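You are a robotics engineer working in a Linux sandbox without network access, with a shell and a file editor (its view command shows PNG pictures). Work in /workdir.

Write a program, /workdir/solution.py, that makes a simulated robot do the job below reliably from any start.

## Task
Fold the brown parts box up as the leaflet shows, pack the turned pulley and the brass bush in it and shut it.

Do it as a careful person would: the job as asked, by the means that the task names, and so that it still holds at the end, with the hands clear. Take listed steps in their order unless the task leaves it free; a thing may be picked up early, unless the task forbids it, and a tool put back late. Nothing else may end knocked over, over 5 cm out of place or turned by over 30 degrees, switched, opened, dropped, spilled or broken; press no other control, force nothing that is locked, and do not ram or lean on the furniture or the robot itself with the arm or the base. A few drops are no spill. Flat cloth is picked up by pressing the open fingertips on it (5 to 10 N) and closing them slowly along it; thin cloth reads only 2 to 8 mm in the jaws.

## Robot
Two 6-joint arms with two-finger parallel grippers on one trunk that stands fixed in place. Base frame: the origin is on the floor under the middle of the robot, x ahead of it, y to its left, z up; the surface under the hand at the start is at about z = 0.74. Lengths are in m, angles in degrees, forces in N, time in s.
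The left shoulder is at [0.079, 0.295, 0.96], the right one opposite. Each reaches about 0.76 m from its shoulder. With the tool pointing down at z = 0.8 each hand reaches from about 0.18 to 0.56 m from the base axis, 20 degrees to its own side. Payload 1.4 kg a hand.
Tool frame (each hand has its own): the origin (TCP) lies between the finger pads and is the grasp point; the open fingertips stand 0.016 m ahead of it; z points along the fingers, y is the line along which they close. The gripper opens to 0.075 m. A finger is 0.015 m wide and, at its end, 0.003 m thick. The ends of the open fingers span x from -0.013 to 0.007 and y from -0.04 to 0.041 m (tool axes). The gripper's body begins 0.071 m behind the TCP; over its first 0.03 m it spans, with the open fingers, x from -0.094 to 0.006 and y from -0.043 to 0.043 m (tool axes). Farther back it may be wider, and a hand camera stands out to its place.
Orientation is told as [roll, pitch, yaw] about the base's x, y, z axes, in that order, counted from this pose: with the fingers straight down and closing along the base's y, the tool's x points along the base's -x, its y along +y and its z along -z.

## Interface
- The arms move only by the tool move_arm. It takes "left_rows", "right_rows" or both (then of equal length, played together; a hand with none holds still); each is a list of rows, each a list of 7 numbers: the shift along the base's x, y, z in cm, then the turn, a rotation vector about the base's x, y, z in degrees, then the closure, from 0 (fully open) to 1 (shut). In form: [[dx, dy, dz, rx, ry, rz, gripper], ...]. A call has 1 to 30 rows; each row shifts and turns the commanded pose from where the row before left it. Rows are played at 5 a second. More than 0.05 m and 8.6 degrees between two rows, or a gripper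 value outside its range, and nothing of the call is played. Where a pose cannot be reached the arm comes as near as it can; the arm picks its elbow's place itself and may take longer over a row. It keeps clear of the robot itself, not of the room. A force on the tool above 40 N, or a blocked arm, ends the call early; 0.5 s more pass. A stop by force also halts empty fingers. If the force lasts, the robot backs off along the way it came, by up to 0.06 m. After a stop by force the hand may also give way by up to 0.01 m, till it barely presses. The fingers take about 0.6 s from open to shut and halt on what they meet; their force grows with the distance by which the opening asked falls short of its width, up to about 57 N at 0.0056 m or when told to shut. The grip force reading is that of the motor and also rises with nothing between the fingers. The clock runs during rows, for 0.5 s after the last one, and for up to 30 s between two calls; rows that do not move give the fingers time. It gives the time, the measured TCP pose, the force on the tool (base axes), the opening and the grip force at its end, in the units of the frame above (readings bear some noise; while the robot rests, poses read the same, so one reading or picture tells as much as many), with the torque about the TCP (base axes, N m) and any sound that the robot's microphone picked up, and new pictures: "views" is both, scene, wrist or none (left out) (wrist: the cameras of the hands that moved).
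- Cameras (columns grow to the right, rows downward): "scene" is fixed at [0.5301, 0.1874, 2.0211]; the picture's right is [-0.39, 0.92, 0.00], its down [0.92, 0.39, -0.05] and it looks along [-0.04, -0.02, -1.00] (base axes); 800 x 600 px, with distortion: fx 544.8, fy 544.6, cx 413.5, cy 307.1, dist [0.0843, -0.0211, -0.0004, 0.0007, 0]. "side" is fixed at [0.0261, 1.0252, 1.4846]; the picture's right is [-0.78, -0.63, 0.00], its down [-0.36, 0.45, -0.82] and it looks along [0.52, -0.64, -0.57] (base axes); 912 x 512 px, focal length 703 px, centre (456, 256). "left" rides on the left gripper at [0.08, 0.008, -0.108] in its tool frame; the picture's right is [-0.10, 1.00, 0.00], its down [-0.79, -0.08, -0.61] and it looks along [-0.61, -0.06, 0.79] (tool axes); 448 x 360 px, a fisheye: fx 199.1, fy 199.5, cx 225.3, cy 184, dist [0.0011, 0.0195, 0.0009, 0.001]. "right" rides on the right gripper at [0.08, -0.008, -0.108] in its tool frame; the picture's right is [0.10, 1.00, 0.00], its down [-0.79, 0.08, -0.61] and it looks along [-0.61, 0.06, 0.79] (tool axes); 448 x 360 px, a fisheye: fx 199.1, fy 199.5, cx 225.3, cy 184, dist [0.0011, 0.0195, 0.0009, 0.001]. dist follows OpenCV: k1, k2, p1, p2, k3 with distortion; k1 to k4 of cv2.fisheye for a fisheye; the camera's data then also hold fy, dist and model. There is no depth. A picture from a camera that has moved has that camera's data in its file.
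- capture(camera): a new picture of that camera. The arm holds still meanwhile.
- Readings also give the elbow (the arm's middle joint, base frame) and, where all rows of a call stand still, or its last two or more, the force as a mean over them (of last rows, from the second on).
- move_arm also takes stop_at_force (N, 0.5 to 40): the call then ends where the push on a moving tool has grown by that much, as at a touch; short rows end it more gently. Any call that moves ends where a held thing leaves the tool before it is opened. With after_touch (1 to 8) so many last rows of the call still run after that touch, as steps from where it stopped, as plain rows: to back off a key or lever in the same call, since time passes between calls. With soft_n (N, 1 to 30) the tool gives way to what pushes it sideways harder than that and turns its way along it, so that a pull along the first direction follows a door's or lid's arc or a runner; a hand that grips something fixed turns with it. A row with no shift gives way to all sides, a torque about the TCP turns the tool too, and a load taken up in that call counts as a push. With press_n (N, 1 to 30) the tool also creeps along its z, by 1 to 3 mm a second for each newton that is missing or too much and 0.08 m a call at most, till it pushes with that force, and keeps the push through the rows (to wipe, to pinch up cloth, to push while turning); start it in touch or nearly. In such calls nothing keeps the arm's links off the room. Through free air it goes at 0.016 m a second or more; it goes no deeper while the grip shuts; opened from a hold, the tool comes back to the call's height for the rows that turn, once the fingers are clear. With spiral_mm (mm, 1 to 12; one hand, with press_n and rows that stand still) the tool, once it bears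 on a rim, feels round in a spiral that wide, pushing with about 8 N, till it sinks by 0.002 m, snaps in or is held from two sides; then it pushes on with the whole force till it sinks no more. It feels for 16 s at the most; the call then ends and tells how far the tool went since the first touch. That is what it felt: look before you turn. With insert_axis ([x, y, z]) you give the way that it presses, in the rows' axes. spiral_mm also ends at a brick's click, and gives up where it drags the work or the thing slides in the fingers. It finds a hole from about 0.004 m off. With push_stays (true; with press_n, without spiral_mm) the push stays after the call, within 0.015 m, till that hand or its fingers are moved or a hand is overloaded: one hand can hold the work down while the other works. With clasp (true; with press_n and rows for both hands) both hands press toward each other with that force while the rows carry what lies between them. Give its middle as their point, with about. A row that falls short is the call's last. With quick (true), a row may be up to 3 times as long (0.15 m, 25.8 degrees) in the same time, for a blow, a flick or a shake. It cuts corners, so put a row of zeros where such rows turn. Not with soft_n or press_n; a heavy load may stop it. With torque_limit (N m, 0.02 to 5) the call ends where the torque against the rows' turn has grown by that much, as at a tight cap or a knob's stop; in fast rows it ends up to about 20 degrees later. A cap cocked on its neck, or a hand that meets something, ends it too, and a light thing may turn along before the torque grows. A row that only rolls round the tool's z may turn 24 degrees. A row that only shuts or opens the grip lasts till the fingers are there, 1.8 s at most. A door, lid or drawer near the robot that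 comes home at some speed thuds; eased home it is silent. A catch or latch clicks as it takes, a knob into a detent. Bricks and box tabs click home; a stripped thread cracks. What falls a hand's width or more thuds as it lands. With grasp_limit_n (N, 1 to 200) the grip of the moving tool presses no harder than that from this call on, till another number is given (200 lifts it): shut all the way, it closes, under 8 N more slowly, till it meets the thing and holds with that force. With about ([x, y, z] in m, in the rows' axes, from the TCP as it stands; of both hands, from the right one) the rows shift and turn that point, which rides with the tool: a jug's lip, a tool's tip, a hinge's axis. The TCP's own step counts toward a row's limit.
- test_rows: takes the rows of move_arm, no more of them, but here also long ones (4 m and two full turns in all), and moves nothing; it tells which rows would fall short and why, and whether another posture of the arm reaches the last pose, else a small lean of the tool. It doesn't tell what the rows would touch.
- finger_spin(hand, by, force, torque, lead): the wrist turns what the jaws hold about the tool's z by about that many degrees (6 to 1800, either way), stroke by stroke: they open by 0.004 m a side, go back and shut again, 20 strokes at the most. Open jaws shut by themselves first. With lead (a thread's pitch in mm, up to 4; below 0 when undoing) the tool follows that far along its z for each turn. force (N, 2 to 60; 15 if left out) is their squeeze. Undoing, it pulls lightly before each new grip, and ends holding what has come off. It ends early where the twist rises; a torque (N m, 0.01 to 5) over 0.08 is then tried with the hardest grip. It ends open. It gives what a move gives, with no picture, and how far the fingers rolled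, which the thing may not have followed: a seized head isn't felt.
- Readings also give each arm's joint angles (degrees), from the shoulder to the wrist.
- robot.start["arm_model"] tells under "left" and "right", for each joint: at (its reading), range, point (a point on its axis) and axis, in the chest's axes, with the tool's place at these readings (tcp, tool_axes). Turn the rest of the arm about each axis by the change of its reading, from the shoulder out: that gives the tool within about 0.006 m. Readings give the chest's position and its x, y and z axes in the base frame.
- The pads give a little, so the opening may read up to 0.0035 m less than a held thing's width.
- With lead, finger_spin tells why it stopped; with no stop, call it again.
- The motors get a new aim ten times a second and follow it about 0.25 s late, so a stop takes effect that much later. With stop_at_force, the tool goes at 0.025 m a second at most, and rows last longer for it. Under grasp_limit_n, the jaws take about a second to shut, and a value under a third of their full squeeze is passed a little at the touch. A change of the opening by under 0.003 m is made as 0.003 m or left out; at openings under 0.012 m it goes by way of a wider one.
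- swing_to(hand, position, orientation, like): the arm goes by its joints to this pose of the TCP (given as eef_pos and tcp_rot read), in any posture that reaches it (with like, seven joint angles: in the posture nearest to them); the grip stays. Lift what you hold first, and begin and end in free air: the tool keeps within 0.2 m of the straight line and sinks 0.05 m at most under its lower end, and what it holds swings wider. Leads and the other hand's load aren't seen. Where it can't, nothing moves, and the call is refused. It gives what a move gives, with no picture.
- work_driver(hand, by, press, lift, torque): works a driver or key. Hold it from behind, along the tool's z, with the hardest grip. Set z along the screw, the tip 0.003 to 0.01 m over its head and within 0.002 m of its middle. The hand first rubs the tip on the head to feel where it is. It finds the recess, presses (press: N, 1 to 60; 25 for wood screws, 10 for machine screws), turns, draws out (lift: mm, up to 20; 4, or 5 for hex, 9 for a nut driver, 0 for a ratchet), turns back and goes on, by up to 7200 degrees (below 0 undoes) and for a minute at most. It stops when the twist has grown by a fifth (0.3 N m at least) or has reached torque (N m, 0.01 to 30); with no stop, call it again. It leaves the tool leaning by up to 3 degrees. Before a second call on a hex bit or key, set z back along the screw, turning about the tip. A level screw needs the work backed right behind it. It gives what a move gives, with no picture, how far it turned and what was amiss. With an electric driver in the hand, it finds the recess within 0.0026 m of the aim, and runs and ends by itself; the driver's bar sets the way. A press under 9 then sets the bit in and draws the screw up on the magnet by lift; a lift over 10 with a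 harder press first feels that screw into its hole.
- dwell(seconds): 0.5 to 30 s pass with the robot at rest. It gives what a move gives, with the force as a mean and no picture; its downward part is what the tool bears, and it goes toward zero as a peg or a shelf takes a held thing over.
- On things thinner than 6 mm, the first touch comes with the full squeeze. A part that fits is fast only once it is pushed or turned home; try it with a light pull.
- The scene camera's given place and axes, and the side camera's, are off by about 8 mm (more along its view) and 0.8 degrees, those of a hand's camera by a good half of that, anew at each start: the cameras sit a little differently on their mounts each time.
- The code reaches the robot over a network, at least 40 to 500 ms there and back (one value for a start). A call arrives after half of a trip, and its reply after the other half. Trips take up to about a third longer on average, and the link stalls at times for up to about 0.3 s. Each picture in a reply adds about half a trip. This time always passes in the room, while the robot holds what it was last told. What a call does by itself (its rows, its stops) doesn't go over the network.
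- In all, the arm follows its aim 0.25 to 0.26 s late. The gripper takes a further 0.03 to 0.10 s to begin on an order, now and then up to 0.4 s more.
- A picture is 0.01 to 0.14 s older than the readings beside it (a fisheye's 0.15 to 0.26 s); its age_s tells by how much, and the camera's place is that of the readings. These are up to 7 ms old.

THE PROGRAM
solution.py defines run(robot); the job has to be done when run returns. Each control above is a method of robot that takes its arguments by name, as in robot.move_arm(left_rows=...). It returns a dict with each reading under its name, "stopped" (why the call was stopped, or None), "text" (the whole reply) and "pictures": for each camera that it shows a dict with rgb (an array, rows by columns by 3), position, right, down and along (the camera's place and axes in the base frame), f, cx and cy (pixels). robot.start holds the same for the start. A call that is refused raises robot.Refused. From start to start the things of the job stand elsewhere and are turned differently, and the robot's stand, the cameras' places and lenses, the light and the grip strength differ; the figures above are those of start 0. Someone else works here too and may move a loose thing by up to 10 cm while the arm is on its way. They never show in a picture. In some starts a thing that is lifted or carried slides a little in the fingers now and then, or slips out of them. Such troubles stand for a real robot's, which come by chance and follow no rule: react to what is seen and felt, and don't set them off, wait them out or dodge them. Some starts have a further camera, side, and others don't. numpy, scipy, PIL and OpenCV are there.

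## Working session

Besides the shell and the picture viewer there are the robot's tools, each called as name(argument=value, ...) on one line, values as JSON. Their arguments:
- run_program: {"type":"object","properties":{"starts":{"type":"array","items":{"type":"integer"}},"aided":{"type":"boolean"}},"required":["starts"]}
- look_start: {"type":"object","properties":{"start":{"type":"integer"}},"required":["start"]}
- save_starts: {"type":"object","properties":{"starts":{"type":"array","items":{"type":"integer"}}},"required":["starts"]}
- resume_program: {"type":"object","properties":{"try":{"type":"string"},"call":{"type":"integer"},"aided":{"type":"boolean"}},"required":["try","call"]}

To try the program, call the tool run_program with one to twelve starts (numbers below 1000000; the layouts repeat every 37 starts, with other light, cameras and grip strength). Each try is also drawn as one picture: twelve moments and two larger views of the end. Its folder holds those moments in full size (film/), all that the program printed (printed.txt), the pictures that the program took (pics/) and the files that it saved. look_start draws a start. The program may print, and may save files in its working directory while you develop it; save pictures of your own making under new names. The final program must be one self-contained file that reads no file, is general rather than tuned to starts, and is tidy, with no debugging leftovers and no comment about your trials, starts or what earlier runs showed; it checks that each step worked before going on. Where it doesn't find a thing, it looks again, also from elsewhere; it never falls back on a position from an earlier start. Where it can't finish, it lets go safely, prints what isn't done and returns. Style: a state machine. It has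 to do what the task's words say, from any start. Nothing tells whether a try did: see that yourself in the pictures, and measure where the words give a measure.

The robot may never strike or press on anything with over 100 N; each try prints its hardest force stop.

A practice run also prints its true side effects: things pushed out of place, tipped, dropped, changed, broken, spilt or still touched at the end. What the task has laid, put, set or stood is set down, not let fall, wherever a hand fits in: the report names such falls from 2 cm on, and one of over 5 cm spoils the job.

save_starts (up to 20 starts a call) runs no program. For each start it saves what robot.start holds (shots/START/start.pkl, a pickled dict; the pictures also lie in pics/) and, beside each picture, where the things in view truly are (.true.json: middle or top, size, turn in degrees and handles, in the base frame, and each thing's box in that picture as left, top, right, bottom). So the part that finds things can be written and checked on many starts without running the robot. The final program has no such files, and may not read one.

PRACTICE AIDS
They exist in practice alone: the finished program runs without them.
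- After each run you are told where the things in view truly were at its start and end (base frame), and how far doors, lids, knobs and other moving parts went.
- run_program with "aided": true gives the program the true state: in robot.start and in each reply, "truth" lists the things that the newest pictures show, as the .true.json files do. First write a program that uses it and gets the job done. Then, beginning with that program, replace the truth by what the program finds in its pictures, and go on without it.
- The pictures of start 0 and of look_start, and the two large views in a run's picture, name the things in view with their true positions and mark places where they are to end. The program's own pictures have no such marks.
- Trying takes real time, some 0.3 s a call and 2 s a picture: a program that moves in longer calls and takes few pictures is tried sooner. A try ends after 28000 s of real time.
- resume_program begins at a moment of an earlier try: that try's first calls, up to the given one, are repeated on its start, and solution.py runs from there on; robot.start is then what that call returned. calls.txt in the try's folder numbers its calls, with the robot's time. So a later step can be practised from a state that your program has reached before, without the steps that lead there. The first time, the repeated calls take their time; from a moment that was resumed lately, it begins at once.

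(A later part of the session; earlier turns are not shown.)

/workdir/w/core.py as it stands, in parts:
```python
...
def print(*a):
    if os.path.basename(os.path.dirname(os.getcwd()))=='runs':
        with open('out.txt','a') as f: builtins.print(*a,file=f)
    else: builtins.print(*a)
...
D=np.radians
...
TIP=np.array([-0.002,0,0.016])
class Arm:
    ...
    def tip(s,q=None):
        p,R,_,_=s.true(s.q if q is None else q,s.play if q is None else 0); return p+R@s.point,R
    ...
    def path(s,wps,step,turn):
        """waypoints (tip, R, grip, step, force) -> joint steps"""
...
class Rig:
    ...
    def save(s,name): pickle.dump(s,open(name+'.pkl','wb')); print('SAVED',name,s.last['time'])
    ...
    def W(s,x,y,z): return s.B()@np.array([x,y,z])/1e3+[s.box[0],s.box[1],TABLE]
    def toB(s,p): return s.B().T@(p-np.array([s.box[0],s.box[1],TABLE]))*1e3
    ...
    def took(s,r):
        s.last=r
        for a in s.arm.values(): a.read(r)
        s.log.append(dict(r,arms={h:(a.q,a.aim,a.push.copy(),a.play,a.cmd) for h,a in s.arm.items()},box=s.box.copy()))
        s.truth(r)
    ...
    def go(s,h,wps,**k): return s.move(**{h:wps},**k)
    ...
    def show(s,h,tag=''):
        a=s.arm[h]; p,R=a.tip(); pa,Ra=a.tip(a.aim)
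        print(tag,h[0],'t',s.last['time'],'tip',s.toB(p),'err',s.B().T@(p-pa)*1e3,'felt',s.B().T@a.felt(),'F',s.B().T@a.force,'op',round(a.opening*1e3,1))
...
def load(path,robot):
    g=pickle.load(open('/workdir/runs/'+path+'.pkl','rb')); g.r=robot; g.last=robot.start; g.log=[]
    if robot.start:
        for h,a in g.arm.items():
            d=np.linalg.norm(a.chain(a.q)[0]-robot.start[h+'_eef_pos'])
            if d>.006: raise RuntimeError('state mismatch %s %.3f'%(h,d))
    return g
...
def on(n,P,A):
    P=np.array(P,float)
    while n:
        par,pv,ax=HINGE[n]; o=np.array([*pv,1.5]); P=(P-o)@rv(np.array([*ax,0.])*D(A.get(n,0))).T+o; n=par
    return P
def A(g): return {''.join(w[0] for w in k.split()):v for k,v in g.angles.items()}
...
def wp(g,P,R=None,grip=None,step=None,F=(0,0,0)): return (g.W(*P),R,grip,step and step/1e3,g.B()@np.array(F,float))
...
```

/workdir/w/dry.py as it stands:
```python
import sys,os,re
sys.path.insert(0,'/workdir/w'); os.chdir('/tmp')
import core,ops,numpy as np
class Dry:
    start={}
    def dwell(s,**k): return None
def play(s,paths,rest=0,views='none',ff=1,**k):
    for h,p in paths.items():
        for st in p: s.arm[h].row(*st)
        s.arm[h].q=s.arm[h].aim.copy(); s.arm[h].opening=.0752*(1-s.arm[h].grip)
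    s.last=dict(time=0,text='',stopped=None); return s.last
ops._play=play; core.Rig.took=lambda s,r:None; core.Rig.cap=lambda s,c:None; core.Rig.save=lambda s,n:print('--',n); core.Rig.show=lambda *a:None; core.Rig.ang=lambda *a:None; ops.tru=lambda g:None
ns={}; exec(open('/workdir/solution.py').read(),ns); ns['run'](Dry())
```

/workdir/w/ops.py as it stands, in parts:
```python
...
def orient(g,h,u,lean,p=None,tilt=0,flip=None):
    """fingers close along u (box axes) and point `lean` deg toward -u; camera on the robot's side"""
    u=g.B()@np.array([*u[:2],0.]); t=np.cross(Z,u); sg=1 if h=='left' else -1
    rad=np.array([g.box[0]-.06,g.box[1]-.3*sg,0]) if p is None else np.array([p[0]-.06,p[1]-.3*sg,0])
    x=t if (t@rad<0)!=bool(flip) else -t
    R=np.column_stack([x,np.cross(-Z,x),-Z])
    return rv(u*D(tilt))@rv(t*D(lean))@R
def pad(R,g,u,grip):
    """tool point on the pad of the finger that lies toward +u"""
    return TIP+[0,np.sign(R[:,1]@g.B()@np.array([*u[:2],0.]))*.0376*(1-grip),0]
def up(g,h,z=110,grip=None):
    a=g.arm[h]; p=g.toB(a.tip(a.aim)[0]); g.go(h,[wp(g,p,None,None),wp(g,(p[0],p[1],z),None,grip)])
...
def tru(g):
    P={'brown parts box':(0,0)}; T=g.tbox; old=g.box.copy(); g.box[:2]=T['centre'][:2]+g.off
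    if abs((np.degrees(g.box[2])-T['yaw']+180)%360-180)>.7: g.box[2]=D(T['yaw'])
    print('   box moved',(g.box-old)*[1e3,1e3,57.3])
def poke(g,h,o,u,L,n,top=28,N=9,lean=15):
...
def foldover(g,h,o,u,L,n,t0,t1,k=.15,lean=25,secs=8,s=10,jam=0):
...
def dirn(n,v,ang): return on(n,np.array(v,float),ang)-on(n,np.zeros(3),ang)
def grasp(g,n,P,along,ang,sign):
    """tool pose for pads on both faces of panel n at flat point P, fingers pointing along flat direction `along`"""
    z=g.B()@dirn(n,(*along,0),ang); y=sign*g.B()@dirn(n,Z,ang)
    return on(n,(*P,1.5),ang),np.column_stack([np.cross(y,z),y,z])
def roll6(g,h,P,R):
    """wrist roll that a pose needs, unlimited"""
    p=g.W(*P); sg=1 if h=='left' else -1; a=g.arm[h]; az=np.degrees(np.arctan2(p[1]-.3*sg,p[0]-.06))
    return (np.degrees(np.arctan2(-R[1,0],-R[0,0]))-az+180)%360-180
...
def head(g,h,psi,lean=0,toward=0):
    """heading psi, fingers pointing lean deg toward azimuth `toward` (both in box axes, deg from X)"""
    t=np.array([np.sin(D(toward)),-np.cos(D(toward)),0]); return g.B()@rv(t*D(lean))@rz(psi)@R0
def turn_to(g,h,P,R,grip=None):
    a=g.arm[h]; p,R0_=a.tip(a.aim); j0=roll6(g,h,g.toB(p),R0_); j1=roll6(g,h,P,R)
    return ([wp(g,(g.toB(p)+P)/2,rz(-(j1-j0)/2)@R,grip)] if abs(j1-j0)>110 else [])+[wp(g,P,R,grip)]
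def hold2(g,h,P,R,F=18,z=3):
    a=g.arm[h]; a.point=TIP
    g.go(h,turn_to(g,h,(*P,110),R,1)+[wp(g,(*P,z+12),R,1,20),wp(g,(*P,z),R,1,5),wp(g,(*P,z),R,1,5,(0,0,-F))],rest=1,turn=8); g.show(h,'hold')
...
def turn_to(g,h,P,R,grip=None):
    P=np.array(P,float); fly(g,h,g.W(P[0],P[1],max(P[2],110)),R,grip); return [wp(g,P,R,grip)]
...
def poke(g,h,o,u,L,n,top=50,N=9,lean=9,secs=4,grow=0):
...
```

resume_program(try="040_start10", call=225, aided=true)

```text
start 10: the program crashed; ended at 613 s after 6 calls; force stops 1, the hardest at 40 N; side effects: pk box is still touched; pk box inner is still touched; picture: runs/041_start10/film.png
truly, at the start (base frame, m): brown parts box middle [0.341, 0.069, 0.741], turned -101.0 degrees; turned pulley middle [0.417, -0.137, 0.748], turned 157.0 degrees; brown parts box inside top [0.343, 0.068, 0.743], turned -101.0 degrees; brass bush middle [0.46, -0.23, 0.749], turned 157.0 degrees; brown parts box right back ear middle [0.405, -0.066, 0.741], turned to 0.0 degrees (shut 90.0, open 0.0); brown parts box right side middle [0.319, -0.05, 0.741], turned to -0.0 degrees (shut 90.0, open 0.0); brown parts box front wall middle [0.252, 0.085, 0.741], turned to -0.0 degrees (shut 90.0, open 0.0); brown parts box left side middle [0.364, 0.187, 0.741], turned to -0.0 degrees (shut 90.0, open 0.0); brown parts box wall top middle [0.22, 0.091, 0.741], turned to -0.0 degrees (shut 90.0, open 0.0); brown parts box left front ear middle [0.277, 0.203, 0.741], turned to -0.0 degrees (shut 90.0, open 0.0); brown parts box right lid wing middle [0.498, -0.07, 0.741], turned to 0.0 degrees (shut 90.0, open 0.0); brown parts box right front ear middle [0.233, -0.034, 0.741], turned to -0.0 degrees (shut 90.0, open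 0.0); brown parts box back wall middle [0.431, 0.052, 0.741], turned to -0.0 degrees (shut 90.0, open 0.0); brown parts box inner wall middle [0.189, 0.097, 0.741], turned to -0.0 degrees (shut 90.0, open 0.0); brown parts box left back ear middle [0.45, 0.171, 0.741], turned to 0.0 degrees (shut 90.0, open 0.0); brown parts box lid middle [0.515, 0.036, 0.741], turned to -0.0 degrees (shut 90.0, open 0.0)
truly, at the end (base frame, m): brown parts box middle [0.358, -0.07, 0.741], turned -3.0 degrees; turned pulley middle [0.348, -0.365, 0.748], turned 149.0 degrees; brown parts box inside top [0.358, -0.068, 0.743], turned -3.0 degrees; brass bush middle [0.448, -0.37, 0.749], turned 133.0 degrees; brown parts box front wall middle [0.355, -0.132, 0.771], turned to 89.2 degrees (shut 90.0, open 0.0); brown parts box inner wall middle [0.355, -0.121, 0.773], turned to 99.5 degrees (shut 90.0, open 0.0); brown parts box wall top middle [0.355, -0.129, 0.801], turned to 71.5 degrees (shut 90.0, open 0.0); brown parts box left front ear middle [0.293, -0.125, 0.77], turned to 89.6 degrees (shut 90.0, open 0.0); brown parts box right side middle [0.449, -0.074, 0.771], turned to 90.4 degrees (shut 90.0, open 0.0); brown parts box left side middle [0.267, -0.066, 0.771], turned to 90.7 degrees (shut 90.0, open 0.0); brown parts box right back ear middle [0.422, -0.012, 0.77], turned to 84.5 degrees (shut 90.0, open 0.0); brown parts box left back ear middle [0.299, -0.005, 0.77], turned to 82.4 degrees (shut 90.0, open 0.0); brown parts box back wall middle [0.362, 0.021, 0.742], turned to 0.3 degrees (shut 90.0, open 0.0); brown parts box lid flap middle [0.37, 0.187, 0.742], turned to -0.0 degrees (shut 90.0, open 0.0); brown parts box lid middle [0.366, 0.106, 0.742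], turned to -0.4 degrees (shut 90.0, open 0.0); brown parts box left lid wing middle [0.258, 0.114, 0.742], turned to 0.3 degrees (shut 90.0, open 0.0)
truly, parts that move: brown parts box right back ear turns from 90 (shut) to 0 (open) degrees: 0 at the start, 0 to 84.6 on the way, 84.5 at the end; brown parts box right side turns from 90 (shut) to 0 (open) degrees: -0 at the start, -0 to 90.5 on the way, 90.4 at the end; brown parts box front wall turns from 90 (shut) to 0 (open) degrees: -0 at the start, -0 to 90 on the way, 89.2 at the end; brown parts box left side turns from 90 (shut) to 0 (open) degrees: -0 at the start, -0 to 90.7 on the way, 90.7 at the end; brown parts box wall top turns from 90 (shut) to 0 (open) degrees: -0 at the start, -0 to 71.5 on the way, 71.5 at the end; brown parts box left front ear turns from 90 (shut) to 0 (open) degrees: -0 at the start, -0 to 89.6 on the way, 89.6 at the end; brown parts box right lid wing turns from 90 (shut) to 0 (open) degrees: 0 at the start, 0 to 1.2 on the way, 1.2 at the end; brown parts box right front ear turns from 90 (shut) to 0 (open) degrees: -0 at the start, -0 to -0 on the way, -0 at the end
Traceback (most recent call last):
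  File "solution.py", line 10, in run
    g.go(h,[wp(g,(10,-58,9),R,.75)],rest=1); ang(g,'open')
    ~~~~^^^^^^^^^^^^^^^^^^^^^^^^^^^^^^^^^^^
  File "/workdir/w/core.py", line 142, in go
    def go(s,h,wps,**k): return s.move(**{h:wps},**k)
                                ~~~~~~^^^^^^^^^^^^^^^
  File "/workdir/w/core.py", line 141, in move
    return s.play({h:s.arm[h].path(w,step,turn) for h,w in(('left',left),('right',right)) if w},**k)
           ~~~~~~^^^^^^^^^^^^^^^^^^^^^^^^^^^^^^^^^^^^^^^^^^^^^^^^^^^^^^^^^^^^^^^^^^^^^^^^^^^^^^^^^^^
  File "/workdir/w/ops.py", line 80, in play
    r=_play(s,paths,*a,**k)
  File "/workdir/w/core.py", line 128, in play
    raise RuntimeError('stopped')
RuntimeError: stopped
```

```bash
cd /workdir; w/oo
```

```text
== runs/041_start10
 r t 608.6 tip [ 9.3 -56.5 9.5] err [-0.7 0.5 0.5] felt [ 0.2 -0.2 0.4] op 29.7
 {fw:89.8, wt:69.8, lfe:89.6, rfe:89.6, iw:108.2} 29.7
 r t 610.1 tip [ 10. -56.7 9.5] err [0. 1.3 0.5] felt [-0. -0.1 -0.1] op 8.4
full {fw:90.0, wt:69.9, lfe:89.6, rfe:89.6, iw:110.3} 8.4
 r t 612.1 tip [ 9.8 -57. 8.7] err [-0.2 1. -0.3] felt [ -0. -0.1 -14.4] op 8.4
down {fw:90.0, wt:69.9, lfe:89.6, rfe:89.6, iw:110.2} 8.4
 >> 613.1 [stopped in row 2 (right hand):the force on the tool passed its limit at 40 N (the readings are from after the stop); the commanded pose is now the measured one]
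STOP stopped in row 2 (right hand):the force on the tool passed its limit at 40 N (the readings are from after the stop); the commanded pose is now the measured one
 File "/workdir/w/core.py", line 141, in move
 return s.play({h:s.arm[h].path(w,step,turn) for h,w in((left,left),(right,right)) if w},**k)
 ~~~~~~^^^^^^^^^^^^^^^^^^^^^^^^^^^^^^^^^^^^^^^^^^^^^^^^^^^^^^^^^^^^^^^^^^^^^^^^^^^^^^^^^^^
 File "/workdir/w/ops.py", line 80, in play
 r=_play(s,paths,*a,**k)
 File "/workdir/w/core.py", line 128, in play
 raise RuntimeError(stopped)
RuntimeError:stopped
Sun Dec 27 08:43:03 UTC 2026
```

```bash
cd /workdir; for r in 037 038 039; do echo == $r; cat runs/${r}_start10/out.txt | sed -e "s/'//g" -e 's/box \[\(.*\), 0.74.\] /[\1] /' -e 's/ F \[.*\] op/ op/' -e 's/: /:/g' -e 's/  */ /g' -e 's/lbe:[0-9]*, //' -e 's/rbe:[0-9]*, //' | tail -32 | cut -c1-170; done
```

```text
== 037
60 10 r t 533.8 tip [ 9.1 -133.7 75.8] err [-0.9 -1. 0.5] felt [ 0.1 1.7 -0.2] op 59.9
 [0.357, -0.066] -1.0 4 {bw:4, fw:32, iw:3, lfe:82, ls:87, rfe:83, rlw:1, rs:87, wt:57}
72 25 r t 535.6 tip [ 10.7 -103.4 84.1] err [ 0.7 -0. 0.6] felt [-0.1 2.6 -1.1] op 59.9
 [0.357, -0.066] -1.0 6 {bw:6, fw:41, iw:6, lfe:82, ls:86, rfe:83, rlw:1, rs:87, wt:70}
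78 45 r t 537.3 tip [ 10.6 -76.6 82.2] err [0.6 1.7 0.7] felt [-0.2 2.5 -2.3] op 54.9
 [0.357, -0.066] -1.0 6 {bw:6, fw:54, iw:7, lfe:84, ls:85, rfe:84, rlw:1, rs:86, wt:76}
80 65 r t 538.6 tip [ 9.2 -67.2 69.3] err [-0.8 -2.2 -3.3] felt [-0.3 2. -2.2] op 54.9
 [0.357, -0.066] -1.0 0 {fw:66, iw:7, lfe:86, ls:85, rfe:86, rlw:1, rs:85, wt:76}
82 85 r t 539.9 tip [ 8.9 -60.4 57.6] err [-1.1 -4.6 -2.6] felt [-0.1 1.6 -3.6] op 54.9
 [0.357, -0.066] -1.0 0 {fw:67, iw:8, lfe:87, ls:85, rfe:86, rlw:1, rs:85, wt:88}
85 100 r t 541.4 tip [ 8.8 -54.9 54.3] err [-1.2 -9.3 2.5] felt [-0.2 3.2 -7.8] op 44.0
 [0.357, -0.066] -1.0 0 {fw:75, iw:9, lfe:97, ls:86, rfe:96, rlw:1, rs:86, wt:88}
88 112 r t 543.0 tip [ 10.1 -50.1 46.5] err [ 0.1 -5.6 4.1] felt [-0. 1.7 -8.4] op 46.5
 [0.357, -0.066] -1.0 0 {fw:80, iw:11, lfe:100, ls:91, rfe:100, rlw:1, rs:91, wt:93}
90 125 r t 544.1 tip [ 10.3 -48.8 47.2] err [ 0.3 -3.6 11.9] felt [ -0. 1.8 -12.3] op 43.1
 [0.357, -0.066] -1.0 0 {fw:81, iw:14, lfe:100, ls:91, rfe:101, rlw:1, rs:91, wt:91}
90 140 r t 545.5 tip [ 10.4 -49.4 46.9] err [ 0.4 -1.4 16.9] felt [ 0.1 1.3 -14.7] op 38.9
 [0.357, -0.066] -1.0 0 {fw:82, iw:24, lfe:100, ls:92, rfe:101, rlw:1, rs:92, wt:85}
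90 152 r t 546.6 tip [ 10.7 -52.1 44.3] err [ 0.7 -1.2 16.7] felt [ -0.3 -0.4 -14. ] op 28.6
 [0.357, -0.066] -1.0 0 {fw:85, iw:72, lfe:89, ls:91, rfe:93, rlw:1, rs:92, wt:60}
90 162 r t 547.5 tip [ 11.1 -56.2 30.3] err [ 1.1 -2.7 4.2] felt [-0.3 -3. -4.6] op 23.0
 [0.357, -0.066] -1.0 0 {fw:89, iw:68, lfe:90, ls:91, rfe:90, rlw:1, rs:91, wt:90}
90 170 r t 548.8 tip [ 10.7 -56.7 30.5] err [ 0.7 -0.9 5.3] felt [-0.1 -3.5 -4. ] op 17.9
 [0.357, -0.066] -1.0 0 {fw:89, iw:72, lfe:90, ls:91, rfe:90, rlw:1, rs:91, wt:91}
SAVED roll 548.8
 [0.357, -0.066] -1.0 1 {bw:1, fw:89, iw:73, lfe:90, ls:91, rfe:90, rlw:1, rs:91, wt:90}
 r t 551.2 tip [ 11. -53.1 33.4] err [1. 5.8 9. ] felt [ 0.1 -0.6 -5.4] op 16.5
 [0.357, -0.066] -1.0 1 {bw:1, fw:89, iw:74, lfe:90, ls:91, rfe:90, rlw:1, rs:91, wt:89}
{right back ear:84.8, right side:91.3, front wall:88.9, left side:91.0, wall top:89.3, left front ear:89.6, right lid wing:1.3, right front ear:89.6, back wall:1.4, inner
 [0.357, -0.066] -1.0 0 {fw:50, iw:40, lfe:87, ls:90, rfe:86, rlw:1, rs:89, wt:52}
 [0.357, -0.067] -1.0 0 {fw:50, iw:40, lfe:87, ls:90, rfe:86, rlw:1, rs:89, wt:52}
SAVED front 562.0
== 038
 r t 551.3 tip [ 13.6 -44.3 15.4] err [3.6 1.2 6.4] felt [-0.3 0.1 -2.9] op 36.4
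 [0.357, -0.066] -1.0 0 {fw:88, iw:60, lfe:90, ls:91, rfe:90, rlw:1, rs:91, wt:89}
30 r t 553.0 tip [ 14.1 -48.2 14.5] err [4.1 0.3 5.5] felt [-0.5 0.6 -2.7] op 30.0
 [0.357, -0.066] -1.0 0 {fw:89, iw:63, lfe:90, ls:91, rfe:90, rlw:1, rs:91, wt:93}
26 r t 554.5 tip [ 13.2 -49.7 13.8] err [3.2 0.8 4.8] felt [-0.5 0.6 -2.3] op 25.5
 [0.357, -0.066] -1.0 0 {fw:90, iw:65, lfe:90, ls:91, rfe:90, rlw:1, rs:91, wt:95}
 >> 556.6 [stopped in row 4 (right hand):the held thing left the tool; the commanded pose is now the measured one]
STOP stopped in row 4 (right hand):the held thing left the tool; the commanded pose is now the measured one
== 039
 r t 551.3 tip [ 13.8 -44.3 14.9] err [3.8 1.2 5.9] felt [-0.3 -0. -2.4] op 36.4
 [0.357, -0.066] -1.0 0 {fw:88, iw:60, lfe:90, ls:91, rfe:90, rlw:1, rs:91, wt:90}
30 r t 553.0 tip [ 14.8 -48.4 12.8] err [4.8 0.1 3.8] felt [-0.5 0.5 -1.8] op 30.0
 [0.357, -0.066] -1.0 0 {fw:89, iw:63, lfe:90, ls:91, rfe:90, rlw:1, rs:91, wt:94}
left [-0.2 0.7 21.6] grip 0.9
 >> 554.5 [stopped in row 3 (right hand):the held thing left the tool; the commanded pose is now the measured one]
STOP stopped in row 3 (right hand):the held thing left the tool; the commanded pose is now the measured one
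26 r t 554.5 tip [ 13.8 -49.6 12.6] err [0. 0.9 0.4] felt [0. 0. 0.] op 25.8
 [0.357, -0.066] -1.0 0 {fw:89, iw:66, lfe:90, ls:91, rfe:90, rlw:1, rs:91, wt:95}
left [-0.2 0.8 5. ] grip 5.1
22 r t 556.0 tip [ 13.3 -51.2 12.2] err [3.3 1.3 3.2] felt [-0.4 0.2 -3.2] op 23.0
 [0.357, -0.066] -1.0 0 {fw:89, iw:75, lfe:90, ls:91, rfe:90, rlw:1, rs:91, wt:89}
left [-0.1 1.4 2.8] grip 11.6
 >> 557.8 [stopped in row 4 (right hand):the held thing left the tool; the commanded pose is now the measured one]
STOP stopped in row 4 (right hand):the held thing left the tool; the commanded pose is now the measured one
18 r t 557.8 tip [ 11.8 -56. 12.6] err [-1.1 0.2 -0.7] felt [0. 0. 0.] op 9.0
 [0.357, -0.066] -2.0 0 {fw:90, iw:110, lfe:90, ls:91, rfe:90, rlw:1, rs:91, wt:70}
left [-0.7 0.3 0.7] grip 12.7
14 r t 559.2 tip [ 10.4 -57.1 9.6] err [ 0.4 -0.6 0.6] felt [-0.3 0.2 -0.3] op 14.0
 [0.357, -0.066] -2.0 0 {fw:90, iw:109, lfe:90, ls:91, rfe:90, rlw:1, rs:90, wt:70}
left [ 0.4 -0.5 1.1] grip 0.1
8 r t 560.7 tip [ 10.8 -57.6 9.4] err [0.8 0.9 0.4] felt [-0.3 0. -0.2] op 8.7
 [0.357, -0.067] -2.0 0 {fw:90, iw:110, lfe:90, ls:91, rfe:90, rlw:1, rs:90, wt:70}
left [-0.5 -0.6 0.7] grip 26.0
0 r t 566.9 tip [ 10.6 -58.2 9.3] err [0.6 0.3 0.3] felt [-0.3 0.1 -0.1] op 8.7
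 [0.357, -0.067] -2.0 0 {fw:90, iw:110, lfe:90, ls:91, rfe:90, rlw:1, rs:90, wt:70}
left [-0.6 -0.2 -0.7] grip 25.2
 r t 570.6 tip [ 10.3 -58.5 9.2] err [0.3 0. 0.2] felt [-0.3 0.1 0.1] op 8.7
 [0.356, -0.067] -2.0 0 {fw:90, iw:110, lfe:90, ls:91, rfe:90, rlw:1, rs:90, wt:70}
SAVED pinch 570.6
 [0.356, -0.068] -2.0 0 {fw:90, iw:109, lfe:90, ls:91, rfe:90, rlw:1, rs:90, wt:70}
 [0.356, -0.068] -2.0 0 {fw:90, iw:109, lfe:90, ls:91, rfe:90, rlw:1, rs:90, wt:70}
```

```bash
cd /workdir; cat > solution.py <<'E'
import sys,os
sys.path.insert(0,'/workdir/w')
from ops import *
def ang(g,t=''): print(t,{k:round(v,1) for k,v in A(g).items() if k in('fw','wt','iw')},round(g.arm['right'].opening*1e3,1),g.last['right_finger_force'])
def run(robot):
    g=load('040_start10/front',robot); h='right'; a=g.arm[h]; a.point=TIP
    R=head(g,h,0); g.go(h,turn_to(g,h,(10,-57,80),R,.6)); g.go(h,[wp(g,(10,-57,22),R,.6,10)],rest=1); g.show(h); ang(g)
    g.go(h,[wp(g,(10,-58,22),R,1)],rest=3,grasp_limit_n=10); g.show(h); ang(g,'light')
    for z,F in ((22,5),(20,10),(18,14),(16,18),(14,22)):
        g.go(h,[wp(g,(10,-58,z),R,1,5,(0,0,-F))],rest=2); g.show(h); ang(g,'down')
        if g.toB(a.tip()[0])[2]<11: break
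    g.go(h,[wp(g,g.toB(a.tip()[0]),R,1)],rest=1); ang(g,'unload')
    g.go(h,[wp(g,g.toB(a.tip()[0]),R,.7)],rest=1,grasp_limit_n=200); ang(g,'open')
    up(g,h); g.ang(); g.save('seated')
E
python w/dry.py >/dev/null 2>&1
```

```text
(no output)
```

resume_program(try="040_start10", call=225, aided=true)

```text
start 10: the program ran to its end; ended at 620 s after 11 calls; force stops 0; side effects: none; picture: runs/042_start10/film.png
truly, at the start (base frame, m): brown parts box middle [0.341, 0.069, 0.741], turned -101.0 degrees; turned pulley middle [0.417, -0.137, 0.748], turned 157.0 degrees; brown parts box inside top [0.343, 0.068, 0.743], turned -101.0 degrees; brass bush middle [0.46, -0.23, 0.749], turned 157.0 degrees; brown parts box right back ear middle [0.405, -0.066, 0.741], turned to 0.0 degrees (shut 90.0, open 0.0); brown parts box right side middle [0.319, -0.05, 0.741], turned to -0.0 degrees (shut 90.0, open 0.0); brown parts box front wall middle [0.252, 0.085, 0.741], turned to -0.0 degrees (shut 90.0, open 0.0); brown parts box left side middle [0.364, 0.187, 0.741], turned to -0.0 degrees (shut 90.0, open 0.0); brown parts box wall top middle [0.22, 0.091, 0.741], turned to -0.0 degrees (shut 90.0, open 0.0); brown parts box left front ear middle [0.277, 0.203, 0.741], turned to -0.0 degrees (shut 90.0, open 0.0); brown parts box right lid wing middle [0.498, -0.07, 0.741], turned to 0.0 degrees (shut 90.0, open 0.0); brown parts box right front ear middle [0.233, -0.034, 0.741], turned to -0.0 degrees (shut 90.0, open 0.0); brown parts box back wall middle [0.431, 0.052, 0.741], turned to -0.0 degrees (shut 90.0, open 0.0); brown parts box inner wall middle [0.189, 0.097, 0.741], turned to -0.0 degrees (shut 90.0, open 0.0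); brown parts box left back ear middle [0.45, 0.171, 0.741], turned to 0.0 degrees (shut 90.0, open 0.0); brown parts box lid middle [0.515, 0.036, 0.741], turned to -0.0 degrees (shut 90.0, open 0.0)
truly, at the end (base frame, m): brown parts box middle [0.358, -0.065, 0.742], turned -3.0 degrees; turned pulley middle [0.348, -0.365, 0.748], turned 149.0 degrees; brown parts box inside top [0.358, -0.063, 0.743], turned -3.0 degrees; brass bush middle [0.448, -0.37, 0.749], turned 133.0 degrees; brown parts box wall top middle [0.355, -0.123, 0.8], turned to 81.4 degrees (shut 90.0, open 0.0); brown parts box inner wall middle [0.355, -0.119, 0.772], turned to 97.8 degrees (shut 90.0, open 0.0); brown parts box front wall middle [0.355, -0.126, 0.771], turned to 89.6 degrees (shut 90.0, open 0.0); brown parts box right side middle [0.449, -0.069, 0.771], turned to 90.4 degrees (shut 90.0, open 0.0); brown parts box left side middle [0.266, -0.06, 0.771], turned to 90.7 degrees (shut 90.0, open 0.0); brown parts box right back ear middle [0.422, -0.006, 0.77], turned to 84.3 degrees (shut 90.0, open 0.0); brown parts box left back ear middle [0.298, 0.0, 0.77], turned to 82.1 degrees (shut 90.0, open 0.0); brown parts box back wall middle [0.362, 0.026, 0.742], turned to -0.0 degrees (shut 90.0, open 0.0); brown parts box lid flap middle [0.369, 0.192, 0.742], turned to -0.0 degrees (shut 90.0, open 0.0); brown parts box left lid wing middle [0.258, 0.119, 0.742], turned to 0.3 degrees (shut 90.0, open 0.0); brown parts box lid middle [0.366, 0.112, 0.742], turned to 0.0 degrees (shut 90.0, open 0.0); brown parts box right lid wing middle [0.473, 0.109, 0.742], turned to 1.2 degrees (shut 90.0, open 0.0)
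truly, parts that move: brown parts box right back ear turns from 90 (shut) to 0 (open) degrees: 0 at the start, 0 to 84.6 on the way, 84.3 at the end; brown parts box right side turns from 90 (shut) to 0 (open) degrees: -0 at the start, -0 to 90.4 on the way, 90.4 at the end; brown parts box front wall turns from 90 (shut) to 0 (open) degrees: -0 at the start, -0 to 89.9 on the way, 89.6 at the end; brown parts box left side turns from 90 (shut) to 0 (open) degrees: -0 at the start, -0 to 90.7 on the way, 90.7 at the end; brown parts box wall top turns from 90 (shut) to 0 (open) degrees: -0 at the start, -0 to 81.9 on the way, 81.4 at the end; brown parts box left front ear turns from 90 (shut) to 0 (open) degrees: -0 at the start, -0 to -0 on the way, -0 at the end; brown parts box right lid wing turns from 90 (shut) to 0 (open) degrees: 0 at the start, 0 to 1.2 on the way, 1.2 at the end; brown parts box right front ear turns from 90 (shut) to 0 (open) degrees: -0 at the start, -0 to -0 on the way, -0 at the end
```

```bash
cd /workdir; w/oo
```

```text
== runs/042_start10
 r t 608.2 tip [ 9.4 -56.5 22. ] err [-0.6 0.5 -0. ] felt [ 0.1 -0.2 0.5] op 29.7
 {fw:89.8, wt:69.8, iw:108.2} 29.7 0.0
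 r t 609.7 tip [ 9. -57.2 20.5] err [-1. 0.8 -1.5] felt [-0. -0.3 1.5] op 11.8
light {fw:89.8, wt:69.8, iw:108.2} 11.8 0.0
 r t 611.1 tip [ 9.1 -57.3 20.3] err [-0.9 0.7 -1.7] felt [-0. -0.2 -3.5] op 9.8
down {fw:89.9, wt:69.3, iw:109.6} 9.8 12.3
 r t 612.6 tip [ 8.8 -57.5 18.9] err [-1.2 0.5 -1.1] felt [ 0. -0.1 -8.7] op 9.2
down {fw:89.7, wt:78.1, iw:102.2} 9.2 9.7
 >> 613.9 [heard:click, click]
 r t 613.9 tip [ 9. -57.6 15.1] err [-1. 0.4 -2.9] felt [ -0. -0.1 -12.5] op 9.5
down {fw:89.7, wt:80.3, iw:100.0} 9.5 11.3
 r t 615.1 tip [ 9.4 -57.8 1.7] err [ -0.6 0.2 -14.3] felt [ -0.3 -0.6 -10.1] op 9.0
down {fw:89.7, wt:81.9, iw:98.5} 9.0 8.7
unload {fw:89.7, wt:81.9, iw:98.5} 9.0 8.7
open {fw:89.6, wt:81.4, iw:97.8} 22.1 0.1
 [0.358, -0.065] -3.0 0 {fw:90, iw:98, lbe:82, lfe:90, ls:91, rbe:84, rfe:90, rlw:1, rs:90, wt:81}
SAVED seated 619.7
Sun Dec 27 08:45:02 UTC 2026
seated:call 236 619.7 s move_arm
```

```bash
cd /workdir
cat > solution.py <<'E'
import sys,os
sys.path.insert(0,'/workdir/w')
from ops import *
def run(robot):
    g=load('042_start10/seated',robot); h='left'; o='right'; a=g.arm[h]; tru(g)
    hold2(g,o,(0,156),head(g,o,0,20,90),18); tru(g)
    R=orient(g,h,(0,1),9,g.W(0,282,0)); g.go(h,turn_to(g,h,(0,292,100),R,.5))
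    poke(g,h,(0,232.5),(0,1),50,'lf',top=35)
    foldover(g,h,(0,232.5),(0,1),50,'lf',10,165); g.save('flap')
E
python w/dry.py 2>&1 | tail
```

```text
!! clearance [  9.8 102. ]
!! clearance [  9.9 102. ]
!! clearance [  9. 102.]
!! clearance [  9. 102.]
!! clearance [  9. 102.]
-- flap
```

resume_program(try="042_start10", call=236, aided=true)

```text
start 10: the program crashed; ended at 649 s after 12 calls; force stops 0; side effects: pk box lid is still touched; pk box flap is still touched; picture: runs/043_start10/film.png
truly, at the start (base frame, m): brown parts box middle [0.341, 0.069, 0.741], turned -101.0 degrees; turned pulley middle [0.417, -0.137, 0.748], turned 157.0 degrees; brown parts box inside top [0.343, 0.068, 0.743], turned -101.0 degrees; brass bush middle [0.46, -0.23, 0.749], turned 157.0 degrees; brown parts box right back ear middle [0.405, -0.066, 0.741], turned to 0.0 degrees (shut 90.0, open 0.0); brown parts box right side middle [0.319, -0.05, 0.741], turned to -0.0 degrees (shut 90.0, open 0.0); brown parts box front wall middle [0.252, 0.085, 0.741], turned to -0.0 degrees (shut 90.0, open 0.0); brown parts box left side middle [0.364, 0.187, 0.741], turned to -0.0 degrees (shut 90.0, open 0.0); brown parts box wall top middle [0.22, 0.091, 0.741], turned to -0.0 degrees (shut 90.0, open 0.0); brown parts box left front ear middle [0.277, 0.203, 0.741], turned to -0.0 degrees (shut 90.0, open 0.0); brown parts box right lid wing middle [0.498, -0.07, 0.741], turned to 0.0 degrees (shut 90.0, open 0.0); brown parts box right front ear middle [0.233, -0.034, 0.741], turned to -0.0 degrees (shut 90.0, open 0.0); brown parts box back wall middle [0.431, 0.052, 0.741], turned to -0.0 degrees (shut 90.0, open 0.0); brown parts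 box inner wall middle [0.189, 0.097, 0.741], turned to -0.0 degrees (shut 90.0, open 0.0); brown parts box left back ear middle [0.45, 0.171, 0.741], turned to 0.0 degrees (shut 90.0, open 0.0); brown parts box lid middle [0.515, 0.036, 0.741], turned to -0.0 degrees (shut 90.0, open 0.0)
truly, at the end (base frame, m): brown parts box middle [0.357, -0.065, 0.742], turned -3.0 degrees; turned pulley middle [0.348, -0.365, 0.748], turned 149.0 degrees; brown parts box inside top [0.358, -0.063, 0.743], turned -3.0 degrees; brass bush middle [0.448, -0.37, 0.749], turned 133.0 degrees; brown parts box lid middle [0.366, 0.111, 0.741], turned to 0.1 degrees (shut 90.0, open 0.0); brown parts box lid flap middle [0.367, 0.152, 0.76], turned to 130.9 degrees (shut 90.0, open 0.0); brown parts box back wall middle [0.362, 0.026, 0.741], turned to -0.1 degrees (shut 90.0, open 0.0); brown parts box left back ear middle [0.298, 0.0, 0.77], turned to 82.1 degrees (shut 90.0, open 0.0); brown parts box right back ear middle [0.422, -0.006, 0.77], turned to 84.2 degrees (shut 90.0, open 0.0); brown parts box right lid wing middle [0.473, 0.109, 0.742], turned to 1.2 degrees (shut 90.0, open 0.0); brown parts box left lid wing middle [0.258, 0.119, 0.742], turned to 0.3 degrees (shut 90.0, open 0.0); brown parts box right side middle [0.449, -0.069, 0.771], turned to 90.4 degrees (shut 90.0, open 0.0); brown parts box left side middle [0.266, -0.06, 0.771], turned to 90.7 degrees (shut 90.0, open 0.0); brown parts box inner wall middle [0.355, -0.119, 0.772], turned to 97.8 degrees (shut 90.0, open 0.0); brown parts box front wall middle [0.355, -0.126, 0.771], turned to 89.6 degrees (shut 90.0, open 0.0); brown parts box wall top middle [0.355, -0.123, 0.8], turned to 81.4 degrees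 (shut 90.0, open 0.0)
truly, parts that move: brown parts box right back ear turns from 90 (shut) to 0 (open) degrees: 0 at the start, 0 to 84.6 on the way, 84.2 at the end; brown parts box right side turns from 90 (shut) to 0 (open) degrees: -0 at the start, -0 to 90.4 on the way, 90.4 at the end; brown parts box front wall turns from 90 (shut) to 0 (open) degrees: -0 at the start, -0 to 89.9 on the way, 89.6 at the end; brown parts box left side turns from 90 (shut) to 0 (open) degrees: -0 at the start, -0 to 90.7 on the way, 90.7 at the end; brown parts box wall top turns from 90 (shut) to 0 (open) degrees: -0 at the start, -0 to 81.9 on the way, 81.4 at the end; brown parts box left front ear turns from 90 (shut) to 0 (open) degrees: -0 at the start, -0 to -0 on the way, -0 at the end; brown parts box right lid wing turns from 90 (shut) to 0 (open) degrees: 0 at the start, 0 to 1.2 on the way, 1.2 at the end; brown parts box right front ear turns from 90 (shut) to 0 (open) degrees: -0 at the start, -0 to -0 on the way, -0 at the end
Traceback (most recent call last):
  File "solution.py", line 9, in run
    foldover(g,h,(0,232.5),(0,1),50,'lf',10,165); g.save('flap')
    ~~~~~~~~^^^^^^^^^^^^^^^^^^^^^^^^^^^^^^^^^^^^
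  File "/workdir/w/ops.py", line 38, in foldover
    g.go(h,[wp(g,o+u*(L+10)-Z*.5,R,.5,8)]+[at(t) for t in np.linspace(t0,t1,int((t1-t0)/8))],rest=1); g.show(h,'fold %.1f'%A(g).get(n,0))
    ~~~~^^^^^^^^^^^^^^^^^^^^^^^^^^^^^^^^^^^^^^^^^^^^^^^^^^^^^^^^^^^^^^^^^^^^^^^^^^^^^^^^^^^^^^^^^^^^
  File "/workdir/w/core.py", line 142, in go
    def go(s,h,wps,**k): return s.move(**{h:wps},**k)
                                ~~~~~~^^^^^^^^^^^^^^^
  File "/workdir/w/core.py", line 141, in move
    return s.play({h:s.arm[h].path(w,step,turn) for h,w in(('left',left),('right',right)) if w},**k)
           ~~~~~~^^^^^^^^^^^^^^^^^^^^^^^^^^^^^^^^^^^^^^^^^^^^^^^^^^^^^^^^^^^^^^^^^^^^^^^^^^^^^^^^^^^
  File "/workdir/w/ops.py", line 81, in play
    if 'out of reach' in r['text']: raise RuntimeError('short')
                                    ^^^^^^^^^^^^^^^^^^^^^^^^^^^
RuntimeError: short
```

```bash
cd /workdir; cat > w/oo <<'E'
#!/bin/bash
/workdir/w/o | sed -e "s/'//g" -e 's/box \[\(.*\), 0.74.\] /[\1] /' -e 's/ F \[.*\] op/ op/' -e 's/: /:/g' -e 's/  */ /g' -e 's/\(fw\|iw\|wt\|lfe\|rfe\|ls\|rs\):\(8[0-9]\|9[0-9]\),\? \?//g'
E
w/oo
```

```text
== runs/043_start10
 box moved [ 2. 3. -1.]
hold r t 625.3 tip [ -1.3 151.4 -1.7] err [-1.3 -4.6 -4.7] felt [ -0. -0.8 -15.8] op 0.0
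 box moved [-1. 0. 0.]
bite l t 630.9 tip [ -1. 279.7 0.3] err [-1. -2.8 0.3] felt [ 0. -8.1 -3.1] op 38.6
!! clearance [ 10. 106.1]
lift 13 r 47 lead 0.4 l t 632.8 tip [ 0.2 278.7 10.6] err [ 0.2 -1.5 -4.4] felt [-0.1 -7.2 0.6] op 38.6
 [0.357, -0.065] -3.0 0 {lbe:82, lf:12, rbe:84, rlw:1, }
!! clearance [ 10.1 106.1]
lift 22 r 48 lead 0.8 l t 634.2 tip [ 0.2 277. 17.9] err [ 0.2 0.3 -5.5] felt [-0.1 -6.4 -0.1] op 38.6
 [0.357, -0.065] -3.0 0 {lbe:82, lf:20, rbe:84, rlw:1, }
!! clearance [ 9.3 106.1]
lift 32 r 48 lead 1.0 l t 635.5 tip [ 0.3 272.7 25.6] err [ 0.3 -0.7 -3.1] felt [-0.1 -6.2 -0.4] op 38.6
 [0.357, -0.065] -3.0 0 {lbe:82, lf:30, rbe:84, rlw:1, }
!! clearance [ 9.3 106.1]
lift 64 r 33 lead -1.3 l t 636.6 tip [ -1.1 246.9 29.3] err [ -1.1 -26.6 0.6] felt [ 0.8 -1.3 -0. ] op 38.1
 [0.357, -0.065] -3.0 0 {lbe:82, lf:8, rbe:84, rlw:1, }
held [0.357, -0.065] -3.0 0 {lbe:82, lf:8, rbe:84, rlw:1, }
!! clearance [ 9.3 106.1]
poked [0.357, -0.065] -3.0 0 {lbe:82, lf:8, rbe:84, rlw:1, }
 >> 649.0 [left hand out of reach, approached as far as the arm can:row 22 (row 22:the arm would meet the other arm; short by 0.008 m and 1.0 degrees)]
 ~~~~~~^^^^^^^^^^^^^^^
 File "/workdir/w/core.py", line 141, in move
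 return s.play({h:s.arm[h].path(w,step,turn) for h,w in((left,left),(right,right)) if w},**k)
 ~~~~~~^^^^^^^^^^^^^^^^^^^^^^^^^^^^^^^^^^^^^^^^^^^^^^^^^^^^^^^^^^^^^^^^^^^^^^^^^^^^^^^^^^^
 File "/workdir/w/ops.py", line 81, in play
 if out of reach in r[text]:raise RuntimeError(short)
 ^^^^^^^^^^^^^^^^^^^^^^^^^^^
RuntimeError:short
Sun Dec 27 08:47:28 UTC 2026
```

```bash
cd /workdir; cat >> w/ops.py <<'E'
def liftchain(g,h,top=28):
    a=g.arm[h]; a.point=TIP; f=A(g)['lf']
    def at(b,w,back=0):
        ang=dict(bw=b,lf=f); P,R=grasp(g,'lf',(0,232.5+32+back),(0,-1),ang,1)
        if abs(roll6(g,h,P,R))>100: P,R=grasp(g,'lf',(0,232.5+32+back),(0,-1),ang,-1)
        return P,R,1-w/75.2
    g.go(h,turn_to(g,h,*at(0,30,50))+[wp(g,*at(0,30),12)]); g.go(h,[wp(g,*at(0,0))]); g.show(h,'pinch')
    g.go(h,[wp(g,*at(b,0),12) for b in np.linspace(0,top,6)],rest=1); g.took(g.r.dwell(seconds=6)); g.ang('up')
    g.go(h,[wp(g,*at(b,0),12) for b in np.linspace(top,.6*(top-12),4)]); b=.6*(top-12); g.go(h,[wp(g,*at(b,30))]); g.go(h,[wp(g,*at(b,30,50))]); g.ang('left')
def pushlid(g,h,seq,s=100,lean=30):
    a=g.arm[h]; u=np.array([0,1.,0]); R=orient(g,h,u,lean,g.W(0,100,0)); a.point=pad(R,g,u,.5); f=u*np.sin(D(lean))+Z*np.cos(D(lean))
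    def at(b,l,F):
        ang=dict(bw=b,l=l); E=on('l',(0,232.5,0),ang); d=dirn('l',u,ang); P=E-(112.9-s)*(f if b+l<90-lean else d); P[2]=max(P[2],2)
        return wp(g,P,R,.5,10,dirn('l',Z,ang)*F)
    for part in seq:
        g.go(h,[at(*x) for x in part],rest=1); g.show(h,str(part[-1])); g.ang()
E
cat > solution.py <<'E'
import sys,os
sys.path.insert(0,'/workdir/w')
from ops import *
def run(robot):
    g=load('042_start10/seated',robot); h='left'; o='right'; a=g.arm[h]; tru(g)
    hold2(g,o,(0,152),head(g,o,0,32,90),18); tru(g)
    R=orient(g,h,(0,1),9,g.W(0,282,0)); g.go(h,turn_to(g,h,(0,292,100),R,.5))
    poke(g,h,(0,232.5),(0,1),50,'lf',top=28)
    foldover(g,h,(0,232.5),(0,1),50,'lf',10,175,lean=33); g.save('flap')
    up(g,o); hold2(g,o,(0,-20),head(g,o,0,10,90),15)
    if not robot.start: g.angles['lid flap']=100
    liftchain(g,h); g.save('lifted')
E
python w/dry.py 2>&1 | tail
```

```text
!! clearance [  5.6 100.7]
!! clearance [  5.6 100.7]
-- flap
!! reach left 8.1 [ 40.8  53.5  63.2  86.9 119.1  42.6]
!! clearance [-1.8 94. ]
!! reach left 8.1 [ 40.8  53.5  63.2  86.9 119.1  42.6]
!! clearance [-1.8 94. ]
-- lifted
```

```bash
cd /workdir; sed -i "s/ang=dict(bw=b,lf=f); P,R=grasp(g,'lf',(0,232.5+32+back)/ang=dict(bw=b,lf=min(f,120-b)); P,R=grasp(g,'lf',(0,232.5+32+back)/" w/ops.py; sed -i "s/hold2(g,o,(0,-20),head(g,o,0,10,90),15)/hold2(g,o,(0,-15),head(g,o,0,18,90),15)/; s/head(g,o,0,32,90)/head(g,o,0,36,90)/" solution.py; python w/dry.py 2>&1 | tail
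```

```text
!! clearance [  9.  100.4]
!! clearance [  9.  100.4]
-- flap
-- lifted
```

resume_program(try="042_start10", call=236, aided=true)

```text
start 10: the program ran to its end; ended at 690 s after 26 calls; force stops 0; side effects: pk box is still touched; pk box roll is still touched; pk box inner is still touched; picture: runs/044_start10/film.png
truly, at the start (base frame, m): brown parts box middle [0.341, 0.069, 0.741], turned -101.0 degrees; turned pulley middle [0.417, -0.137, 0.748], turned 157.0 degrees; brown parts box inside top [0.343, 0.068, 0.743], turned -101.0 degrees; brass bush middle [0.46, -0.23, 0.749], turned 157.0 degrees; brown parts box right back ear middle [0.405, -0.066, 0.741], turned to 0.0 degrees (shut 90.0, open 0.0); brown parts box right side middle [0.319, -0.05, 0.741], turned to -0.0 degrees (shut 90.0, open 0.0); brown parts box front wall middle [0.252, 0.085, 0.741], turned to -0.0 degrees (shut 90.0, open 0.0); brown parts box left side middle [0.364, 0.187, 0.741], turned to -0.0 degrees (shut 90.0, open 0.0); brown parts box wall top middle [0.22, 0.091, 0.741], turned to -0.0 degrees (shut 90.0, open 0.0); brown parts box left front ear middle [0.277, 0.203, 0.741], turned to -0.0 degrees (shut 90.0, open 0.0); brown parts box right lid wing middle [0.498, -0.07, 0.741], turned to 0.0 degrees (shut 90.0, open 0.0); brown parts box right front ear middle [0.233, -0.034, 0.741], turned to -0.0 degrees (shut 90.0, open 0.0); brown parts box back wall middle [0.431, 0.052, 0.741], turned to -0.0 degrees (shut 90.0, open 0.0); brown parts box inner wall middle [0.189, 0.097, 0.741], turned to -0.0 degrees (shut 90.0, open 0.0); brown parts box left back ear middle [0.45, 0.171, 0.741], turned to 0.0 degrees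 (shut 90.0, open 0.0); brown parts box lid middle [0.515, 0.036, 0.741], turned to -0.0 degrees (shut 90.0, open 0.0)
truly, at the end (base frame, m): brown parts box middle [0.358, -0.065, 0.742], turned -3.0 degrees; turned pulley middle [0.348, -0.365, 0.748], turned 149.0 degrees; brown parts box inside top [0.358, -0.064, 0.743], turned -3.0 degrees; brass bush middle [0.448, -0.37, 0.749], turned 133.0 degrees; brown parts box inner wall middle [0.355, -0.12, 0.772], turned to 97.2 degrees (shut 90.0, open 0.0); brown parts box front wall middle [0.355, -0.127, 0.771], turned to 89.6 degrees (shut 90.0, open 0.0); brown parts box wall top middle [0.355, -0.124, 0.8], turned to 82.0 degrees (shut 90.0, open 0.0); brown parts box left front ear middle [0.293, -0.121, 0.77], turned to 89.6 degrees (shut 90.0, open 0.0); brown parts box lid flap middle [0.369, 0.158, 0.782], turned to 103.2 degrees (shut 90.0, open 0.0); brown parts box right side middle [0.449, -0.07, 0.771], turned to 90.7 degrees (shut 90.0, open 0.0); brown parts box left side middle [0.267, -0.061, 0.771], turned to 90.0 degrees (shut 90.0, open 0.0); brown parts box right back ear middle [0.423, -0.008, 0.771], turned to 84.7 degrees (shut 90.0, open 0.0); brown parts box left back ear middle [0.299, -0.001, 0.771], turned to 82.6 degrees (shut 90.0, open 0.0); brown parts box lid middle [0.366, 0.11, 0.753], turned to 0.1 degrees (shut 90.0, open 0.0); brown parts box back wall middle [0.362, 0.025, 0.745], turned to 5.4 degrees (shut 90.0, open 0.0); brown parts box right lid wing middle [0.474, 0.108, 0.754], turned to 1.1 degrees (shut 90.0, open 0.0)
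truly, parts that move: brown parts box right back ear turns from 90 (shut) to 0 (open) degrees: 0 at the start, 0 to 84.7 on the way, 84.7 at the end; brown parts box right side turns from 90 (shut) to 0 (open) degrees: -0 at the start, -0 to 90.8 on the way, 90.7 at the end; brown parts box front wall turns from 90 (shut) to 0 (open) degrees: -0 at the start, -0 to 89.6 on the way, 89.6 at the end; brown parts box left side turns from 90 (shut) to 0 (open) degrees: -0 at the start, -0 to 90.7 on the way, 90 at the end; brown parts box wall top turns from 90 (shut) to 0 (open) degrees: -0 at the start, -0 to 82 on the way, 82 at the end; brown parts box left front ear turns from 90 (shut) to 0 (open) degrees: -0 at the start, -0 to 89.6 on the way, 89.6 at the end; brown parts box right lid wing turns from 90 (shut) to 0 (open) degrees: 0 at the start, 0 to 1.2 on the way, 1.1 at the end; brown parts box right front ear turns from 90 (shut) to 0 (open) degrees: -0 at the start, -0 to -0 on the way, -0 at the end
```

```bash
cd /workdir; w/oo
```

```text
== runs/044_start10
 box moved [ 2. 3. -1.]
hold r t 625.3 tip [ -0.9 144.7 -2.4] err [-0.9 -7.3 -5.4] felt [ -0.2 -0.3 -16.4] op 0.0
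 box moved [-1. 0. 0.]
bite l t 631.3 tip [ -0.7 279.7 0.3] err [-0.7 -2.8 0.4] felt [ 0. -8.1 -4.2] op 38.6
lift 10 r 47 lead 0.3 l t 633.0 tip [ 0.4 279.1 8. ] err [ 0.4 -1.9 -4.1] felt [-0.2 -7.5 0.7] op 38.6
 [0.358, -0.065] -3.0 0 {lbe:82, lf:9, rbe:85, rlw:1, }
lift 17 r 47 lead 0.7 l t 634.5 tip [ 0.5 277.7 14.2] err [ 0.5 -1.1 -4.9] felt [-0.2 -6.8 0.6] op 38.6
 [0.358, -0.065] -3.0 0 {lbe:82, lf:16, rbe:85, rlw:1, }
lift 24 r 48 lead 1.0 l t 635.7 tip [ 0.5 276.1 19.7] err [ 0.5 -0.6 -3.8] felt [-0.1 -6.4 -0.8] op 38.6
 [0.358, -0.065] -3.0 0 {lbe:82, lf:22, rbe:85, rlw:1, }
lift 27 r 48 lead 1.1 l t 636.8 tip [ 0.4 275. 21.3] err [ 0.4 -1.6 -2.2] felt [-0. -6.5 -0.8] op 38.6
 [0.358, -0.065] -3.0 0 {lbe:82, lf:24, rbe:85, rlw:1, }
held [0.358, -0.065] -3.0 0 {lbe:82, lf:26, rbe:85, rlw:1, }
poked [0.358, -0.065] -3.0 0 {lbe:82, lf:10, rbe:85, rlw:1, }
!! clearance [ 9.3 103.8]
fold 172.0 l t 649.9 tip [ -0.1 196.3 8.3] err [-0.1 3.3 -0.9] felt [ 0. -0.7 -4.3] op 37.8
!! clearance [ 9.3 103.8]
folded from 172.0 [0.358, -0.065] -3.0 0 {lbe:82, lf:103, rbe:85, rlw:1, }
SAVED flap 662.7
hold r t 670.6 tip [ 5.6 -15.1 2.6] err [ 5.6 -0.1 -0.4] felt [ -0.4 -0.7 -12. ] op 0.0
pinch l t 676.0 tip [ -0.8 225.3 33.6] err [-0.8 0. 0.9] felt [ 0.1 -0.1 0.2] op 2.2
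up [0.358, -0.065] -3.0 1 {bw:19, lbe:83, l:11, lf:88, rbe:85, rlw:1, }
left [0.358, -0.065] -3.0 0 {bw:5, lbe:83, lf:103, rbe:85, rlw:1, }
SAVED lifted 690.0
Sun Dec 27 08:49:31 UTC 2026
flap:call 251 662.7 s move_arm
lifted:call 262 690.0 s move_arm
```

```bash
cd /workdir; cat > solution.py <<'E'
import sys,os
sys.path.insert(0,'/workdir/w')
from ops import *
def run(robot):
    g=load('044_start10/lifted',robot); h='left'; o='right'; a=g.arm[h]
    up(g,o); R=head(g,o,60,25,90); g.go(o,turn_to(g,o,(0,-59,75),R,1)+[wp(g,(0,-59,61),R,1,5),wp(g,(0,-59,61),R,1,5,(0,3,-12))],rest=1); g.show(o)
    up(g,h,130); R=orient(g,h,(0,1),30,g.W(0,100,0)); a.point=pad(R,g,(0,1),.5); g.go(h,turn_to(g,h,(0,255,110),R,.5)+[wp(g,(0,250,4),R,.5,15)])
    pushlid(g,h,[[(b,0,.7) for b in (0,10,20,30,40)],[(b,0,.7) for b in (50,60,70,80,88)],[(88,l,1) for l in (10,20,30,40,50)],[(88,58,1),(88,64,1)],[(89,70,1)],[(90,80,1.5)],[(90,88,2)],[(90,91,6)]])
    g.took(g.r.dwell(seconds=10)); g.ang(); up(g,h,130); g.ang(); up(g,o,130); g.took(g.r.dwell(seconds=10)); g.ang()
E
python w/dry.py 2>&1 | tail
```

```text
!! clearance [ -7.  128.1]
!! clearance [ -8.7 128.1]
!! clearance [ -2.3 122.3]
!! clearance [ -3.5 111.4]
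!! clearance [ -3.6 104.6]
!! clearance [ -4.3 102.4]
!! clearance [-32.  102.4]
!! clearance [-32.  128.1]
```

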